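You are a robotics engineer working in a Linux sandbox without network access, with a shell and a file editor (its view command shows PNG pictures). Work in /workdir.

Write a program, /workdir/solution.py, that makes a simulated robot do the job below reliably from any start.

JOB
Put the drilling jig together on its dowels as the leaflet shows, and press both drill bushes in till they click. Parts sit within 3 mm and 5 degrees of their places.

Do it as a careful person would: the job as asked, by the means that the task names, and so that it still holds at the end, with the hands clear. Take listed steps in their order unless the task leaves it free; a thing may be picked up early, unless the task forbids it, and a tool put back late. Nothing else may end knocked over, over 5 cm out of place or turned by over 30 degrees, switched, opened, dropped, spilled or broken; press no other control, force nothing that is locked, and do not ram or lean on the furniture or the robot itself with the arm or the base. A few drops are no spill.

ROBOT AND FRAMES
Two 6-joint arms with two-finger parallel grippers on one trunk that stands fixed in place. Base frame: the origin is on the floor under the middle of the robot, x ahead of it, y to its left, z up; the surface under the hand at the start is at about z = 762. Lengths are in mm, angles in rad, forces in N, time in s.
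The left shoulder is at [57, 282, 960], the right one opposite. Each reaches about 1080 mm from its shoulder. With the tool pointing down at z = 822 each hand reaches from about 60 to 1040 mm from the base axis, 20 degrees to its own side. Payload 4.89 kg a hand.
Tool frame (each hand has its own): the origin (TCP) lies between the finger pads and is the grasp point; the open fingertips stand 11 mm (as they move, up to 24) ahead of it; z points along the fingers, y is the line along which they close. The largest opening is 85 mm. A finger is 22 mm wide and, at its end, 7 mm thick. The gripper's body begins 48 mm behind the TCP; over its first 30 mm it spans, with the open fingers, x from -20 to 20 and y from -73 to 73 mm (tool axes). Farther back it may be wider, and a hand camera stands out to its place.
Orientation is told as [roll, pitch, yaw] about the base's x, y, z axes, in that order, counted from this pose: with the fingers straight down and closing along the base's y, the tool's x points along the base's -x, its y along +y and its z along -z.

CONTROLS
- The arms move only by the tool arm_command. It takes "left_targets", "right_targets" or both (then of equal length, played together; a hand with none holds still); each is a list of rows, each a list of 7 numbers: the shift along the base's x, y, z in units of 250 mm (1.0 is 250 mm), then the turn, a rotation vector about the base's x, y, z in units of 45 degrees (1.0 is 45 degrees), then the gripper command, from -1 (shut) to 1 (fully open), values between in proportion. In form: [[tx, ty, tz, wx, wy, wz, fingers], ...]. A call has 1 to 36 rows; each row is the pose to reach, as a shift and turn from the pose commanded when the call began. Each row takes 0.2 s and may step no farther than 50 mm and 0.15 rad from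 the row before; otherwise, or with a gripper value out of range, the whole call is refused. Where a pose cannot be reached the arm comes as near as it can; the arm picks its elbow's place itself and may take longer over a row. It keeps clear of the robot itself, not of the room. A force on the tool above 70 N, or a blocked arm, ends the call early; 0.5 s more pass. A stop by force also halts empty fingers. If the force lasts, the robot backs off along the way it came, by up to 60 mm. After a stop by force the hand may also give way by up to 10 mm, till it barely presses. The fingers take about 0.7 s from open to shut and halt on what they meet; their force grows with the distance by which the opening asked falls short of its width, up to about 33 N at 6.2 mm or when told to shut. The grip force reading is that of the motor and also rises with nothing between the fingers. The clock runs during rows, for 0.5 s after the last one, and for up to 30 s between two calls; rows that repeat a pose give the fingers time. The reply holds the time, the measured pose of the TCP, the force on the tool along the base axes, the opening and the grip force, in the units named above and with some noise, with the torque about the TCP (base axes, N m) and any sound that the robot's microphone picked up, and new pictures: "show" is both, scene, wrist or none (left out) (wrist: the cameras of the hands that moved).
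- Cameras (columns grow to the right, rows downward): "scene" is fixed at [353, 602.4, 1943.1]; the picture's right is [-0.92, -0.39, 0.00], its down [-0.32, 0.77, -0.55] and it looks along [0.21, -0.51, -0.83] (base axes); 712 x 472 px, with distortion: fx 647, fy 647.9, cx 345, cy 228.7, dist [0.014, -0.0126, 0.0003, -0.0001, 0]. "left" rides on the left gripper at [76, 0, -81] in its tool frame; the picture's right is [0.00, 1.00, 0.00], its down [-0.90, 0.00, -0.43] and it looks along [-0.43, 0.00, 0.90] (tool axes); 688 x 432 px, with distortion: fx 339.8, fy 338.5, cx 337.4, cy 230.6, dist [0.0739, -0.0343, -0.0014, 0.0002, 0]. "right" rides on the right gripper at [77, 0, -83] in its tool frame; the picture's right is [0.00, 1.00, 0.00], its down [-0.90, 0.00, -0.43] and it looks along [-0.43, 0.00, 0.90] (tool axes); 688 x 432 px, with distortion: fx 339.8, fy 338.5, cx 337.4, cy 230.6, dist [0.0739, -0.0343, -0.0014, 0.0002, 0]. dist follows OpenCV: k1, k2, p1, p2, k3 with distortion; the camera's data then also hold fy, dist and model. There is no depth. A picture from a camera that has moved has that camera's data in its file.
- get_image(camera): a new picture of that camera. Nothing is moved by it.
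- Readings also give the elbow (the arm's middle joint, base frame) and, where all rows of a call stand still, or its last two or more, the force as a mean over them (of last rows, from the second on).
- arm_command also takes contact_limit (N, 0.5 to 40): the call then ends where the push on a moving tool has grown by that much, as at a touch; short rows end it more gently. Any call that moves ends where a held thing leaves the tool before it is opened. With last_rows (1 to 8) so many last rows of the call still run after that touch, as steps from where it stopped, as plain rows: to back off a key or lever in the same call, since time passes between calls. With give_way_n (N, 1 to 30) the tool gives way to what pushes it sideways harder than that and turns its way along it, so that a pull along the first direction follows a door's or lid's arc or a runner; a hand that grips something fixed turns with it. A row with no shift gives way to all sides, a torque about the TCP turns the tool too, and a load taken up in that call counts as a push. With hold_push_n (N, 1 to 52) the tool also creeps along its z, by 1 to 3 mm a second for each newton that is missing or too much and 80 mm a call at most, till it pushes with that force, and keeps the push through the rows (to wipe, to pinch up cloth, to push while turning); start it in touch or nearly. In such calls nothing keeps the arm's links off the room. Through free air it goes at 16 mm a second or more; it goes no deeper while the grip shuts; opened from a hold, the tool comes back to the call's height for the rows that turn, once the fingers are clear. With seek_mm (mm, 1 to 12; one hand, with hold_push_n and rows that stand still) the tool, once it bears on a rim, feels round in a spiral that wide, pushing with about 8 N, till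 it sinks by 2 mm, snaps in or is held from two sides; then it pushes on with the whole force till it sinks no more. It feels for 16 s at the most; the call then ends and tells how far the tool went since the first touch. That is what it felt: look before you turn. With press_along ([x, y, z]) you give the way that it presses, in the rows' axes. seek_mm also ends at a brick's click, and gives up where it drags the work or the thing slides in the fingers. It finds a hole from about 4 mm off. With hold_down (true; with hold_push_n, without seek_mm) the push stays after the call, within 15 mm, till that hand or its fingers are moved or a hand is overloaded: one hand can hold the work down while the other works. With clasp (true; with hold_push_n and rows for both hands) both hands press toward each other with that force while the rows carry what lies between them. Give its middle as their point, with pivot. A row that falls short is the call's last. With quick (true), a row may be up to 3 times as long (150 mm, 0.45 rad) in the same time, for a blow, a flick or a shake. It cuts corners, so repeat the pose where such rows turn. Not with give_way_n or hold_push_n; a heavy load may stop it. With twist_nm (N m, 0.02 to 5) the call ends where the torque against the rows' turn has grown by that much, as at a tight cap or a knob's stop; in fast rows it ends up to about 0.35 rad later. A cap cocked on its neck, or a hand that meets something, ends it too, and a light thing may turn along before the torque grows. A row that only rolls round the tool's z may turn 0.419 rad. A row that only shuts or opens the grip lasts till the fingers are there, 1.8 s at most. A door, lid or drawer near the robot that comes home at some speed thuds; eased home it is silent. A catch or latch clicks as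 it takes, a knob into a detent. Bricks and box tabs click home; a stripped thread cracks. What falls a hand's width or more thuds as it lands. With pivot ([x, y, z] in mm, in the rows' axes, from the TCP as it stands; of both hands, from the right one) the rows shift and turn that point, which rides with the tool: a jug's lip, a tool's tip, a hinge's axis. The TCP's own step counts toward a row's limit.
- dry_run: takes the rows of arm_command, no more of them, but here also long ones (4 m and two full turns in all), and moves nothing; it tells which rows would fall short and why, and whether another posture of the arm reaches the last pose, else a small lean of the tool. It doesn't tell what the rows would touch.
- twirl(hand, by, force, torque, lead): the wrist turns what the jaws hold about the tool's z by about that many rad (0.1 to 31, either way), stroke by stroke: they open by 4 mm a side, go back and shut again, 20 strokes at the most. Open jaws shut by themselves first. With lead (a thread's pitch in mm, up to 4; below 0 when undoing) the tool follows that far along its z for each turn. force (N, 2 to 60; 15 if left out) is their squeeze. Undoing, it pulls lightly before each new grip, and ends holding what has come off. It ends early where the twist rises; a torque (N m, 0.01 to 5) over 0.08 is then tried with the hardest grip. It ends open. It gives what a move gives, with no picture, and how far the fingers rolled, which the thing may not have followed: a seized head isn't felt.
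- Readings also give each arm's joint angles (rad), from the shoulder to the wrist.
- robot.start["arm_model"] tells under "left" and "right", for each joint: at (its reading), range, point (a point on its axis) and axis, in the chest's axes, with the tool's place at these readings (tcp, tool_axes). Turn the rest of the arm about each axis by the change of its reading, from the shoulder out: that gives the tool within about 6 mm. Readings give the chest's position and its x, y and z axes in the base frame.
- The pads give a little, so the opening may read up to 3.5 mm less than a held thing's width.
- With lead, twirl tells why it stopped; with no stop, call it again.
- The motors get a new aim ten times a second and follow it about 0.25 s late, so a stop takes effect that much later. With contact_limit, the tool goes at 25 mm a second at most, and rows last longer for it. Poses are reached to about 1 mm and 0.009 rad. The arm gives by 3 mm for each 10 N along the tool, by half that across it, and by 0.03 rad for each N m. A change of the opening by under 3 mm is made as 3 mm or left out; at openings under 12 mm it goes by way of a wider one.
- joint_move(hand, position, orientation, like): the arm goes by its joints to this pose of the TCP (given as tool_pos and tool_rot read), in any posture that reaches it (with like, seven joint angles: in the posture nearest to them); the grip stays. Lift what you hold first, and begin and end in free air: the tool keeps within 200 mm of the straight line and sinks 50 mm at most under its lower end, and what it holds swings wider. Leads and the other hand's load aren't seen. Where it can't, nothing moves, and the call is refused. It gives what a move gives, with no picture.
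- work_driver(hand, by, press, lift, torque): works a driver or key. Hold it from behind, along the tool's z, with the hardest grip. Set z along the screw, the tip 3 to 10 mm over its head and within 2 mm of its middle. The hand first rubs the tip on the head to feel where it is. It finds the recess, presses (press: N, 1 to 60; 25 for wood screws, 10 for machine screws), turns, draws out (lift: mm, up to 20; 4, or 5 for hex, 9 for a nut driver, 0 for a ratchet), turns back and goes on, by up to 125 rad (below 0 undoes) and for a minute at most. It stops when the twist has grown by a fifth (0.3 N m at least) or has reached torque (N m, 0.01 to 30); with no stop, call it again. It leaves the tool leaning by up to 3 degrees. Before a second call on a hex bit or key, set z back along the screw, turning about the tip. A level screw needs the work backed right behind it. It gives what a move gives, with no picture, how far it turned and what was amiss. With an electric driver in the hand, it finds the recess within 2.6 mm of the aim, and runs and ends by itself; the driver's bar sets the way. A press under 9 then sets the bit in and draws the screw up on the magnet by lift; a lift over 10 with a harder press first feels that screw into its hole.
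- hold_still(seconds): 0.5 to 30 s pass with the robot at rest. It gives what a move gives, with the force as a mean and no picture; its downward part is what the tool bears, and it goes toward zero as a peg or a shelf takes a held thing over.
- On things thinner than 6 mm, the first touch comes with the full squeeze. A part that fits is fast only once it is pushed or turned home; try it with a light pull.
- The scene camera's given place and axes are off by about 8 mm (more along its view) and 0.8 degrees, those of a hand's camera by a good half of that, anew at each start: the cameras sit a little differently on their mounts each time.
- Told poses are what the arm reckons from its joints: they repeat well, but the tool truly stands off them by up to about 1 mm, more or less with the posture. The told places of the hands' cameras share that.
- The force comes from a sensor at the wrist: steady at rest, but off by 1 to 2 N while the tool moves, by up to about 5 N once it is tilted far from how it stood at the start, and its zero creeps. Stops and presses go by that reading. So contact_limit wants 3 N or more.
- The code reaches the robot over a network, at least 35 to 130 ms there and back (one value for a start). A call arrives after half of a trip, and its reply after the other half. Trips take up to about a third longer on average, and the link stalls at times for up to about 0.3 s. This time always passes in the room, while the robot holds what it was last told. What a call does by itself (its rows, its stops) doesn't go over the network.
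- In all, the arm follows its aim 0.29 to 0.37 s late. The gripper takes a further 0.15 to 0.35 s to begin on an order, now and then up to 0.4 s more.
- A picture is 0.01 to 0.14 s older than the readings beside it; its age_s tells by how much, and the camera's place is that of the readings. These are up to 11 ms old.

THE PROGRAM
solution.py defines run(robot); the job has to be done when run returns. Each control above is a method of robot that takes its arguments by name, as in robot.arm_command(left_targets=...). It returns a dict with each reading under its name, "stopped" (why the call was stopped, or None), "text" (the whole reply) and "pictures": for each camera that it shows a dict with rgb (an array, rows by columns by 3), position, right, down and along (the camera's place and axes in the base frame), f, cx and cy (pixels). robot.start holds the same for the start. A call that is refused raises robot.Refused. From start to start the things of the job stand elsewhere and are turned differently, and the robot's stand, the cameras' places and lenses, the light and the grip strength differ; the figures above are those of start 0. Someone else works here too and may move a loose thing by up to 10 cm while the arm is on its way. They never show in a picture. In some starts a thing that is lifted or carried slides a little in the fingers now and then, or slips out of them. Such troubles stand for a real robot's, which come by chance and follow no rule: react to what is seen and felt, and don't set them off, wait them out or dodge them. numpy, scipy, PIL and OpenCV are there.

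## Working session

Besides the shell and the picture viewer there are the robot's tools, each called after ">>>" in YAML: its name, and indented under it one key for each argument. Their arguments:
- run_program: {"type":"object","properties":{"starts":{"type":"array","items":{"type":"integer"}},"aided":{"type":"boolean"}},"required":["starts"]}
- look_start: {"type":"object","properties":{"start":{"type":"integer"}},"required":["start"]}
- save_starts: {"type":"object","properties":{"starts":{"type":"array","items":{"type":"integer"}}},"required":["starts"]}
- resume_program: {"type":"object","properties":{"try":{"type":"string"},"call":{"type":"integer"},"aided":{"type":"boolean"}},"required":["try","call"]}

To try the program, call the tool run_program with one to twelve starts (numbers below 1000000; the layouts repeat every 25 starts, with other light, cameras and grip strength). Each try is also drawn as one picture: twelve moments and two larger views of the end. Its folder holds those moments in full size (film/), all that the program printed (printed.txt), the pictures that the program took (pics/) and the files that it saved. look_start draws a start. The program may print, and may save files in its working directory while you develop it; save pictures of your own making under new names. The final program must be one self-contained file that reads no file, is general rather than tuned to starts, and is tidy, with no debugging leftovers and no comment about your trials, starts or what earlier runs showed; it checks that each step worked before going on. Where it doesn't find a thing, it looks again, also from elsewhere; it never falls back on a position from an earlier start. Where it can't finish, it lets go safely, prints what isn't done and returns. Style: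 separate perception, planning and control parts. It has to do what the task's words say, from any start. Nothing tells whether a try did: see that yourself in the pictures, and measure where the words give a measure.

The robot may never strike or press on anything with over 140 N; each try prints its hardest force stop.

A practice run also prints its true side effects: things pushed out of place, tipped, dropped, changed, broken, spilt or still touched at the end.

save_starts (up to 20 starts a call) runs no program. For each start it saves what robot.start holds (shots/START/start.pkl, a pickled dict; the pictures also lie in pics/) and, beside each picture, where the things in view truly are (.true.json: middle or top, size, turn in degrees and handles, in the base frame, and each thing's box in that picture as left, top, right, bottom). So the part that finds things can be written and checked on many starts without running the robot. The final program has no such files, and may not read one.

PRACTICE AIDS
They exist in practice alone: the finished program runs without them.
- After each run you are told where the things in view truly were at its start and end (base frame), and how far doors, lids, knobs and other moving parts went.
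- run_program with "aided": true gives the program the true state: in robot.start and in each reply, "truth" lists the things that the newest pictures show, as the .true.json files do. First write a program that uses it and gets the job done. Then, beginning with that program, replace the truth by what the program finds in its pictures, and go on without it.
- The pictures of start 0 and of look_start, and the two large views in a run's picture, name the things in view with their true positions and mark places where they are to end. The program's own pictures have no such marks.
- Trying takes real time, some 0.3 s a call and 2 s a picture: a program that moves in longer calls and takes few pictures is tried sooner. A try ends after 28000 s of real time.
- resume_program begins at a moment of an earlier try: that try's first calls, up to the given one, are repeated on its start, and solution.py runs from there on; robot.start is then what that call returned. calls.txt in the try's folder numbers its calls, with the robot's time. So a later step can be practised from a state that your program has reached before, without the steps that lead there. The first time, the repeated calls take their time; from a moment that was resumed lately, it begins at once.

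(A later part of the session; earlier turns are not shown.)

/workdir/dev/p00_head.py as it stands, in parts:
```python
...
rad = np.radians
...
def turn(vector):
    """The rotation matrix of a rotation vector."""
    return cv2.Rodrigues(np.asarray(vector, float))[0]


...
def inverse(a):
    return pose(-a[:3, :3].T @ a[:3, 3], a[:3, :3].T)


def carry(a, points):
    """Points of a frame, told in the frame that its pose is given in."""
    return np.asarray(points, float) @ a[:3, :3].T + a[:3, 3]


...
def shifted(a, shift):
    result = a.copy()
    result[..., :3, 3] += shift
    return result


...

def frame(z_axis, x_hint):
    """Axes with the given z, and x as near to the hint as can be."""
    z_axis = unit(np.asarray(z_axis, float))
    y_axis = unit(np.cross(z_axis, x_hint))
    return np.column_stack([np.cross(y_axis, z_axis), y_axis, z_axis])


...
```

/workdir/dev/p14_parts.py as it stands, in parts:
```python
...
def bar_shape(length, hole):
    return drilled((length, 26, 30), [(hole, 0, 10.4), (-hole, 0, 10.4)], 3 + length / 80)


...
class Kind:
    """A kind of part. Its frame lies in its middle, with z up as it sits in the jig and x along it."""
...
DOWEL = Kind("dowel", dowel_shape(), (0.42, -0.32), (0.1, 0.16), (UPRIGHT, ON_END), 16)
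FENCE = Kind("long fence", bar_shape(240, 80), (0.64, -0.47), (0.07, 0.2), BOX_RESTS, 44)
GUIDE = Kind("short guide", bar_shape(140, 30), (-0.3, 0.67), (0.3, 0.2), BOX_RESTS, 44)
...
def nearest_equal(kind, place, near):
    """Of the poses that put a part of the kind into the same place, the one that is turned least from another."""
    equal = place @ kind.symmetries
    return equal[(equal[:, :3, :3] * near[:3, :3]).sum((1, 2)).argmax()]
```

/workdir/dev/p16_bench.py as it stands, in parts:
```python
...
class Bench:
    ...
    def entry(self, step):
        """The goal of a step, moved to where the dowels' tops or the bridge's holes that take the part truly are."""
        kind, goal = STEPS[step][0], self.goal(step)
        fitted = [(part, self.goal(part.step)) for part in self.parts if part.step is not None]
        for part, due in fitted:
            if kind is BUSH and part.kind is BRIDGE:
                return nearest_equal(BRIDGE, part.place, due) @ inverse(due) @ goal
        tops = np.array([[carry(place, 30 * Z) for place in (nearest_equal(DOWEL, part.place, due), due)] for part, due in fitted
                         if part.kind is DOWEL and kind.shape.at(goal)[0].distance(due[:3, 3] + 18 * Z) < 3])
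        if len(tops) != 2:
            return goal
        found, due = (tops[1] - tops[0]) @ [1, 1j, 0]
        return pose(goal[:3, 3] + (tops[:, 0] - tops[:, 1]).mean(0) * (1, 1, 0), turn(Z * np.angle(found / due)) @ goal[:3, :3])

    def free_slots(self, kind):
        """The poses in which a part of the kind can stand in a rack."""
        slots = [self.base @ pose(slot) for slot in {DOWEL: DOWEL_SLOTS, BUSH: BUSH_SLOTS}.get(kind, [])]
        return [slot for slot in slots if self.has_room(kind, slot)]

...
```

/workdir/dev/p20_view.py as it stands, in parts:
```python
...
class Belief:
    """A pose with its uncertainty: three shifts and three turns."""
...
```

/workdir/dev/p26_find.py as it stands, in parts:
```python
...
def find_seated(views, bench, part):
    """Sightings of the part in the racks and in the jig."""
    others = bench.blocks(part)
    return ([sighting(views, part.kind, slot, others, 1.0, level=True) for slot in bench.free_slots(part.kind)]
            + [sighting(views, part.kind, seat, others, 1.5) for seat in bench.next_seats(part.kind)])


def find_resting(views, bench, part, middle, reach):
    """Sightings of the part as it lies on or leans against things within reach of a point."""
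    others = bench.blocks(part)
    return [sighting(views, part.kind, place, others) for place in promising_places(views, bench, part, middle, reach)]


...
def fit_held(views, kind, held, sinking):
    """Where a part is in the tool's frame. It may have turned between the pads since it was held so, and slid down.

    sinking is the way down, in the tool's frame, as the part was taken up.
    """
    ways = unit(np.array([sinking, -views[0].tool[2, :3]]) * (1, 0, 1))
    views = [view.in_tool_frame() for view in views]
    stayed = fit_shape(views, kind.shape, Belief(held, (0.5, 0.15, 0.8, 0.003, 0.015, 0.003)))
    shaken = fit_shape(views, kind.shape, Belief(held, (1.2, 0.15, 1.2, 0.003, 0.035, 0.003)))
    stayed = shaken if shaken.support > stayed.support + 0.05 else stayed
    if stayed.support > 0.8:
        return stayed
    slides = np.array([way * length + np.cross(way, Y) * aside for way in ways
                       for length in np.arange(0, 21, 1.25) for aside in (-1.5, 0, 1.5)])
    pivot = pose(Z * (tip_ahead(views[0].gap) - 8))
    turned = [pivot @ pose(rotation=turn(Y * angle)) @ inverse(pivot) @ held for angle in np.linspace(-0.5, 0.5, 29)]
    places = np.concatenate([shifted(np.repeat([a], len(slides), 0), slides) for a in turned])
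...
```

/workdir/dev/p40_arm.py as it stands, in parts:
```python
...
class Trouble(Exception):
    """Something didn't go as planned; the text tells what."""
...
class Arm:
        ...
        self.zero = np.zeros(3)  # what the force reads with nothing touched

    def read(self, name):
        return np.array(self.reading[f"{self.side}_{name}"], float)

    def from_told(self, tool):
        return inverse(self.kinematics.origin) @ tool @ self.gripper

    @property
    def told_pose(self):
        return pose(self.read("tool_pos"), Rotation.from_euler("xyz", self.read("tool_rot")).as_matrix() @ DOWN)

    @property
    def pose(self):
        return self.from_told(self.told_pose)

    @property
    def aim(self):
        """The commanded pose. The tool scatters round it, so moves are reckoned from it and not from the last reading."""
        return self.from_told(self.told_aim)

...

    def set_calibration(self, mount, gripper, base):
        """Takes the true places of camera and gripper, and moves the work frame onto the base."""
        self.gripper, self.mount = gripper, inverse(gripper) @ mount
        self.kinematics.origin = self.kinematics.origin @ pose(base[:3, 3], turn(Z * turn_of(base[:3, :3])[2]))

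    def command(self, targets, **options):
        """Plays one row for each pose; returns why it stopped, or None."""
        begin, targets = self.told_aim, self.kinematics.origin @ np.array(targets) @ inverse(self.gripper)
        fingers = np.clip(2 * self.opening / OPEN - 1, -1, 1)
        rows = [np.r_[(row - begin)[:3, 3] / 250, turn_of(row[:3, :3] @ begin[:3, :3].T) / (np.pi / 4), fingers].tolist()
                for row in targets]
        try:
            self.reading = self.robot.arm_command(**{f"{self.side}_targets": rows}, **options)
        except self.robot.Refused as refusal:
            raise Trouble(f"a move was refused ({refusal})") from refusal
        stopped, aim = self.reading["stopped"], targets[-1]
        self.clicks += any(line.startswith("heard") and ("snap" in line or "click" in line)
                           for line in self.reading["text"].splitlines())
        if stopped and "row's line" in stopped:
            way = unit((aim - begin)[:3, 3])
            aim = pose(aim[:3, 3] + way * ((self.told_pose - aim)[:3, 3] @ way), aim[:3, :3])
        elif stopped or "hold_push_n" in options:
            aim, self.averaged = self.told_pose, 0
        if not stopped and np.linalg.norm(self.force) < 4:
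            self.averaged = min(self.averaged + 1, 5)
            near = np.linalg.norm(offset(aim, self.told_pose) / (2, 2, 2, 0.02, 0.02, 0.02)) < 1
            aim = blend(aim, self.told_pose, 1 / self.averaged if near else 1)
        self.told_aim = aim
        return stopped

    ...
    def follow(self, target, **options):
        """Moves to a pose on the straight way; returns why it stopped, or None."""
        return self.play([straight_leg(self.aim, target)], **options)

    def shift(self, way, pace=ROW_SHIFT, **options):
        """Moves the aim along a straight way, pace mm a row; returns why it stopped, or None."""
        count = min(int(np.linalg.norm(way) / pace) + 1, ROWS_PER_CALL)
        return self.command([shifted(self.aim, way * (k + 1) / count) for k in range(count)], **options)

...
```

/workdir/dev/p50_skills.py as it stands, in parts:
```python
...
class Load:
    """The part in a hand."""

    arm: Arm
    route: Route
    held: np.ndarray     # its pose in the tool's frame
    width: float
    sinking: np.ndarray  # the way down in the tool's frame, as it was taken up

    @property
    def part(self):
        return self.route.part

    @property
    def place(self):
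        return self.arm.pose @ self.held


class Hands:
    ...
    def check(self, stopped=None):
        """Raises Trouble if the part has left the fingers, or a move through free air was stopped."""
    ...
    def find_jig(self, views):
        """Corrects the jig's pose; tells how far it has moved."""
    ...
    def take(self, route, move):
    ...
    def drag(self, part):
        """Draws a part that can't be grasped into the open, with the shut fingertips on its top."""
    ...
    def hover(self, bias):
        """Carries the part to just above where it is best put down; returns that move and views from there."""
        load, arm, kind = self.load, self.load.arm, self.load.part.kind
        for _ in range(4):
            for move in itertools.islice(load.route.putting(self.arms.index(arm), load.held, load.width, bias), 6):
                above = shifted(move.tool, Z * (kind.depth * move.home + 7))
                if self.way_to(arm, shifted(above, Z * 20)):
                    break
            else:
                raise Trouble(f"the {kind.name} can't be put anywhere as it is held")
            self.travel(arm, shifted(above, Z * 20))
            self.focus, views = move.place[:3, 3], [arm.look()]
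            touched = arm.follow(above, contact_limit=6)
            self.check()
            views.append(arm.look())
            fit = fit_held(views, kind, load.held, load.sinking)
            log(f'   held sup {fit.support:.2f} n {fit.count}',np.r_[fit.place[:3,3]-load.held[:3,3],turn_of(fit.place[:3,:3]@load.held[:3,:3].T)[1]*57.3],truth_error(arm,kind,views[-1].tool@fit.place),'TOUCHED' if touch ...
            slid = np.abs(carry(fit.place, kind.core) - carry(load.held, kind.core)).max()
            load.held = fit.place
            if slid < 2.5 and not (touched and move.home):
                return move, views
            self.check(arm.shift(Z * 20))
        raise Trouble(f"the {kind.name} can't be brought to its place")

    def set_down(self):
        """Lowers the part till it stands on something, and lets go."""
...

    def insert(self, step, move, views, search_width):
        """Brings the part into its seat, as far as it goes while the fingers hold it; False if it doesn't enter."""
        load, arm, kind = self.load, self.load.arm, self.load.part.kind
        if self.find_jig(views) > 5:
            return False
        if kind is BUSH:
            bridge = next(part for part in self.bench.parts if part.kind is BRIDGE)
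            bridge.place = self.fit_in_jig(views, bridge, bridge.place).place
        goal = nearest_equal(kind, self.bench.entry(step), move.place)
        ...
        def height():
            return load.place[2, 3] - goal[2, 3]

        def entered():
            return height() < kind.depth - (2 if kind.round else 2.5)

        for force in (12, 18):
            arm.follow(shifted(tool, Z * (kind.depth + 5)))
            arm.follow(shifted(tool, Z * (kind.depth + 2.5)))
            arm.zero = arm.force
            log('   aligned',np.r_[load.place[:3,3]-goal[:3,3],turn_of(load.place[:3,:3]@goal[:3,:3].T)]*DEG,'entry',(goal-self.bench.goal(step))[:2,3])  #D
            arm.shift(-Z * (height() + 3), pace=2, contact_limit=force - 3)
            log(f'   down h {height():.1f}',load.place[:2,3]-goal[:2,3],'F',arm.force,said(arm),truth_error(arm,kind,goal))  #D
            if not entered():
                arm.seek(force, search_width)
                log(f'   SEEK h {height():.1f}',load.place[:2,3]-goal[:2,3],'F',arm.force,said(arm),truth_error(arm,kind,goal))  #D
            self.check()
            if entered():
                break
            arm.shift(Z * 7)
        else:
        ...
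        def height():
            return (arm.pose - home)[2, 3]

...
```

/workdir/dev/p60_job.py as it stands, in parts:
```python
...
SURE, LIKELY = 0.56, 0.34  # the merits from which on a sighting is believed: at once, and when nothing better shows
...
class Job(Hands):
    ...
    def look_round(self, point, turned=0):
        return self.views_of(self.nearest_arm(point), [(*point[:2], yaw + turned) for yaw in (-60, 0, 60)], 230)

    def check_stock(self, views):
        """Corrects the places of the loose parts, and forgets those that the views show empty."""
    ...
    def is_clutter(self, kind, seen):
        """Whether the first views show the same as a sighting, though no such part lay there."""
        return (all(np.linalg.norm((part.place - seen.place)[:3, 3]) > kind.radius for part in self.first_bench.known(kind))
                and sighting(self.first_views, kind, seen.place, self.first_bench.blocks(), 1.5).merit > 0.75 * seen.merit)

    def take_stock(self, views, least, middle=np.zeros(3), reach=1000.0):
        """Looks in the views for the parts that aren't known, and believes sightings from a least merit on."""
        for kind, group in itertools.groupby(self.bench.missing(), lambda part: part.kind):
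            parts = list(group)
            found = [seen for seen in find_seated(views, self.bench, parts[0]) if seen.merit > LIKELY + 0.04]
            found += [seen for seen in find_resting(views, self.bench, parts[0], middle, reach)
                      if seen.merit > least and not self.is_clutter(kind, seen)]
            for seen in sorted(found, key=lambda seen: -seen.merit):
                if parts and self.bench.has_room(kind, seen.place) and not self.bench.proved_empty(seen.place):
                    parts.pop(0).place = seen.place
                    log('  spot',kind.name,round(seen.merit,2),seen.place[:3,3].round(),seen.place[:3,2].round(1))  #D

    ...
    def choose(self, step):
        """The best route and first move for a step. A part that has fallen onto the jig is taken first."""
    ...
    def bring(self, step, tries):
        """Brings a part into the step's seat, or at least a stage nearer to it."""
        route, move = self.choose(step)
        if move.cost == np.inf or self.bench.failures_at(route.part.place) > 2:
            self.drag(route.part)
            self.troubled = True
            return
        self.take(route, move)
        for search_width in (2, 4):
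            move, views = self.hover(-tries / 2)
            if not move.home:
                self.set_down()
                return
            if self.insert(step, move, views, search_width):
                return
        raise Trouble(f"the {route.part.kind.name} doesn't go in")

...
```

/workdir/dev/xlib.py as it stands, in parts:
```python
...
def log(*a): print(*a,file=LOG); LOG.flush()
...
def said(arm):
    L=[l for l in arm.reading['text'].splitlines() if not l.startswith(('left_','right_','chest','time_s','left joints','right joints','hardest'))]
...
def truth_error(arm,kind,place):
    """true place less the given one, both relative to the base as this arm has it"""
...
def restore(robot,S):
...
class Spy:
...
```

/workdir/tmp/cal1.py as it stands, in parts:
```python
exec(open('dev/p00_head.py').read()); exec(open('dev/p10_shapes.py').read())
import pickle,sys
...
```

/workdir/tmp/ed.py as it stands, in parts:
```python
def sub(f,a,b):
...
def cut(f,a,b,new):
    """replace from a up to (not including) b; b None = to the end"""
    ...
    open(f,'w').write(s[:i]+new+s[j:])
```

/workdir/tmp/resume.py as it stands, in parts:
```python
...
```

```bash
cd /workdir && cat > tmp/e.py <<'EOF'
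exec(open('/workdir/tmp/ed.py').read())
sub('p26_find.py','''Belief(held, (1.2, 0.15, 1.2, 0.003, 0.035, 0.003)))''','''Belief(held, (1.2, 0.15, 1.2, 0.003, 0.015 if kind.round else 0.035, 0.003)))''')
sub('p00_head.py','''def frame(z_axis, x_hint):''','''def steered(a, points, targets):
    """A pose moved on the level, so that two points that ride with it come as near as can be to two targets."""
    before, after = ((pair[1] - pair[0]) @ [1, 1j, 0] for pair in (points, targets))
    return pose(targets.mean(0) * (1, 1, 0), turn(Z * np.angle(after / before))) @ shifted(a, -points.mean(0) * (1, 1, 0))


def frame(z_axis, x_hint):''')
cut('p16_bench.py','''        if len(tops) != 2:''','''    def free_slots''','''        return steered(goal, tops[:, 1], tops[:, 0]) if len(tops) == 2 else goal

''')
sub('p14_parts.py','''FENCE = Kind("long fence", bar_shape(240, 80)''','''FENCE_HOLES = np.array([[80.0, 0, 0], [-80.0, 0, 0]])
FENCE = Kind("long fence", bar_shape(240, FENCE_HOLES[0, 0])''')
sub('p40_arm.py','''    def set_calibration(''','''    @property
    def moment(self):
        return 1000 * self.read("moment") @ self.kinematics.origin[:3, :3]

    def set_calibration(''')
sub('p40_arm.py','''    def command(self, targets, **options):''','''    def command(self, targets, touching=False, **options):''')
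sub('p40_arm.py','''        if not stopped and np.linalg.norm(self.force) < 4:''','''        if not stopped and not touching and np.linalg.norm(self.force) < 4:''')
sub('p50_skills.py','''    sinking: np.ndarray  # the way down in the tool's frame, as it was taken up
''','''    sinking: np.ndarray  # the way down in the tool's frame, as it was taken up
    support: float = 0   # how well the last pictures bear out its pose
''')
sub('p50_skills.py','''            load.held = fit.place
''','''            load.held, load.support = fit.place, fit.support
''')
sub('p50_skills.py','''    def insert(self, step''','''    def thread(self, drop):
        """Lowers the fence over the tips of its dowels; False if an end stays on top of one.

        A push would tip it in the fingers and wedge it on the other dowel, so an end that hangs feels round instead.
        """
        load, arm = self.load, self.load.arm
        force, moment, lowered = arm.force, arm.moment, shifted(arm.aim, -Z * drop)
        due = aimed = carry(lowered @ load.held, FENCE_HOLES)
        for k in range(26):
            arm.command([steered(lowered, due, aimed)] * 3, touching=True)
            self.check()
            ends = carry(load.place, FENCE_HOLES)
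            about_others = arm.moment - moment + np.cross(arm.pose[:3, 3] - ends[::-1], arm.force - force)
            borne = np.cross(about_others, ends - ends[::-1])[:, 2] / np.sum((ends[1] - ends[0]) ** 2)
            log('      thread',k,borne,(ends-due).ravel(),arm.force-force)  #D
            if borne.max() < 1.3:
                arm.command([steered(lowered, due, ends)], touching=True)
                return True
            aimed = np.where(borne[:, None] < 1.3, ends, due + (1 + 0.1 * k) * turn(Z * 1.15 * k)[0])
        return False

    def insert(self, step''')
sub('p50_skills.py','''            arm.shift(-Z * (height() + 3), pace=2, contact_limit=force - 3)
''','''            if kind is FENCE and not self.thread(5.5):
                arm.shift(Z * 12)
                return False
            arm.shift(-Z * (height() + 3), pace=2, contact_limit=force - 3)
''')
sub('p60_job.py','''            if not move.home:
                self.set_down()
                return
''','''            if not move.home:
                self.set_down()
                return
            if self.load.support < 0.45 - tries / 20:
                raise Trouble(f"the {route.part.kind.name} doesn't sit in the fingers as it should")
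''')
sub('p60_job.py','''            self.drag(route.part)
            self.troubled = True
''','''            self.check_stock(self.look_round(route.part.place[:3, 3]))
            if route.part.place is not None:
                self.drag(route.part)
            self.troubled = True
''')
cut('p60_job.py','''            found = [seen for seen in find_seated''','''                if parts and self.bench.has_room''','''            found = [(seen.merit + 0.15, seen) for seen in find_seated(views, self.bench, parts[0])
                     if seen.merit > LIKELY + 0.04]
            found += [(seen.merit, seen) for seen in find_resting(views, self.bench, parts[0], middle, reach)
                      if seen.merit > least and not self.is_clutter(kind, seen)]
            for _, seen in sorted(found, key=lambda ranked: -ranked[0]):
''')
EOF
python tmp/e.py && cat > dev/e7.py <<'EOF'

def run(robot):
    import base64
    robot=Spy(robot)
    try:
        S=pickle.loads(base64.b64decode(RESUME)); job=restore(robot,S); step=S['step']
        route,move=job.choose(step); job.take(route,move)
        for ex,ey,eyaw in [(0,0,0),(1.5,0,0),(0,0,1.2),(0,-1.3,0),(0,3,0),(3,0,0),(-1.5,0,0),(-1,-1,-1),(0,0,-1.5),(-2,1,0.5)]:
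            move,views=job.hover(0)
            load,arm,kind=job.load,job.load.arm,job.load.part.kind
            job.find_jig(views)
            goal=nearest_equal(kind,job.bench.entry(step),move.place)
            g=pose(goal[:3,3]+(ex,ey,0),turn(Z*rad(eyaw))@goal[:3,:3])
            tool=g@inverse(load.held)
            arm.follow(shifted(tool,Z*(kind.depth+5))); arm.follow(shifted(tool,Z*(kind.depth+2.5)))
            arm.zero=arm.force
            log('TRY',ex,ey,eyaw)
            if job.thread(5.5):
                arm.shift(-Z*25,pace=2,contact_limit=9)
                log(f'   down h {load.place[2,3]-goal[2,3]:.1f}',load.place[:2,3]-goal[:2,3],'F',arm.force,said(arm),truth_error(arm,kind,goal))
                arm.shift(Z*(52-load.place[2,3]+goal[2,3]),pace=2,contact_limit=9); log(said(arm))
            else: arm.shift(Z*12,pace=2)
            arm.shift(Z*15)
    except Exception: log(traceback.format_exc())
EOF
X=dev/e7.py python tmp/resume.py 016_start28 8 0
```

```text
2388 solution.py
call 368
```

>>> resume_program:
  try: "016_start28"
  call: 368
  aided: true

```text
start 28: the program ran to its end; ended at 1012 s after 345 calls; force stops 0; side effects: jig fence is still touched; picture: runs/018_start28/film.png
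truly, at the start (base frame, mm): backing pad middle [1012.0, -411.0, 780.0], turned -118.0 degrees; backing pad middle [819.0, -314.0, 784.0], turned 95.0 degrees; long dowel middle [760.0, 160.0, 804.0], turned -90.0 degrees; long dowel middle [760.0, 118.0, 804.0], turned -90.0 degrees; long dowel middle [760.0, 76.0, 804.0], turned -90.0 degrees; long dowel middle [815.0, 160.0, 804.0], turned -90.0 degrees; long dowel middle [815.0, 118.0, 804.0], turned -90.0 degrees; long dowel middle [815.0, 76.0, 804.0], turned -90.0 degrees; long fence middle [940.0, -306.0, 789.0], turned 96.0 degrees; short guide middle [957.0, 55.0, 789.0], turned -107.0 degrees; end stop middle [687.0, -35.0, 786.0], turned 131.0 degrees; bush bridge middle [713.0, -249.0, 780.0], turned 5.0 degrees; drill bush middle [653.0, -327.0, 772.0], turned -51.0 degrees; drill bush middle [774.0, -341.0, 784.0], turned 95.0 degrees; jig base middle [815.0, -120.0, 786.0], turned -90.0 degrees
truly, at the end (base frame, mm): backing pad middle [815.0, -51.0, 800.0], turned -90.0 degrees; backing pad middle [815.0, -205.0, 800.0], turned -90.0 degrees; long dowel middle [847.0, 3.0, 812.0], turned -90.0 degrees; long dowel middle [848.0, -50.0, 812.0], turned -145.0 degrees; long dowel middle [847.0, -210.0, 812.0], turned -146.0 degrees; long dowel middle [782.0, -110.0, 812.0], turned -45.0 degrees; long dowel middle [782.0, -51.0, 812.0], turned -30.0 degrees; long dowel middle [783.0, 3.0, 812.0], turned -106.0 degrees; long fence middle [846.0, -133.0, 881.0], turned -87.0 degrees; short guide middle [957.0, 55.0, 789.0], turned -107.0 degrees; end stop middle [686.0, -35.0, 786.0], turned 131.0 degrees; bush bridge middle [713.0, -249.0, 780.0], turned 5.0 degrees; drill bush middle [653.0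, -327.0, 772.0], turned -51.0 degrees; drill bush middle [774.0, -341.0, 784.0], turned 95.0 degrees; jig base middle [815.0, -120.0, 786.0], turned -90.0 degrees; drilling jig board middle [850.0, -120.0, 778.0], turned -90.0 degrees
```

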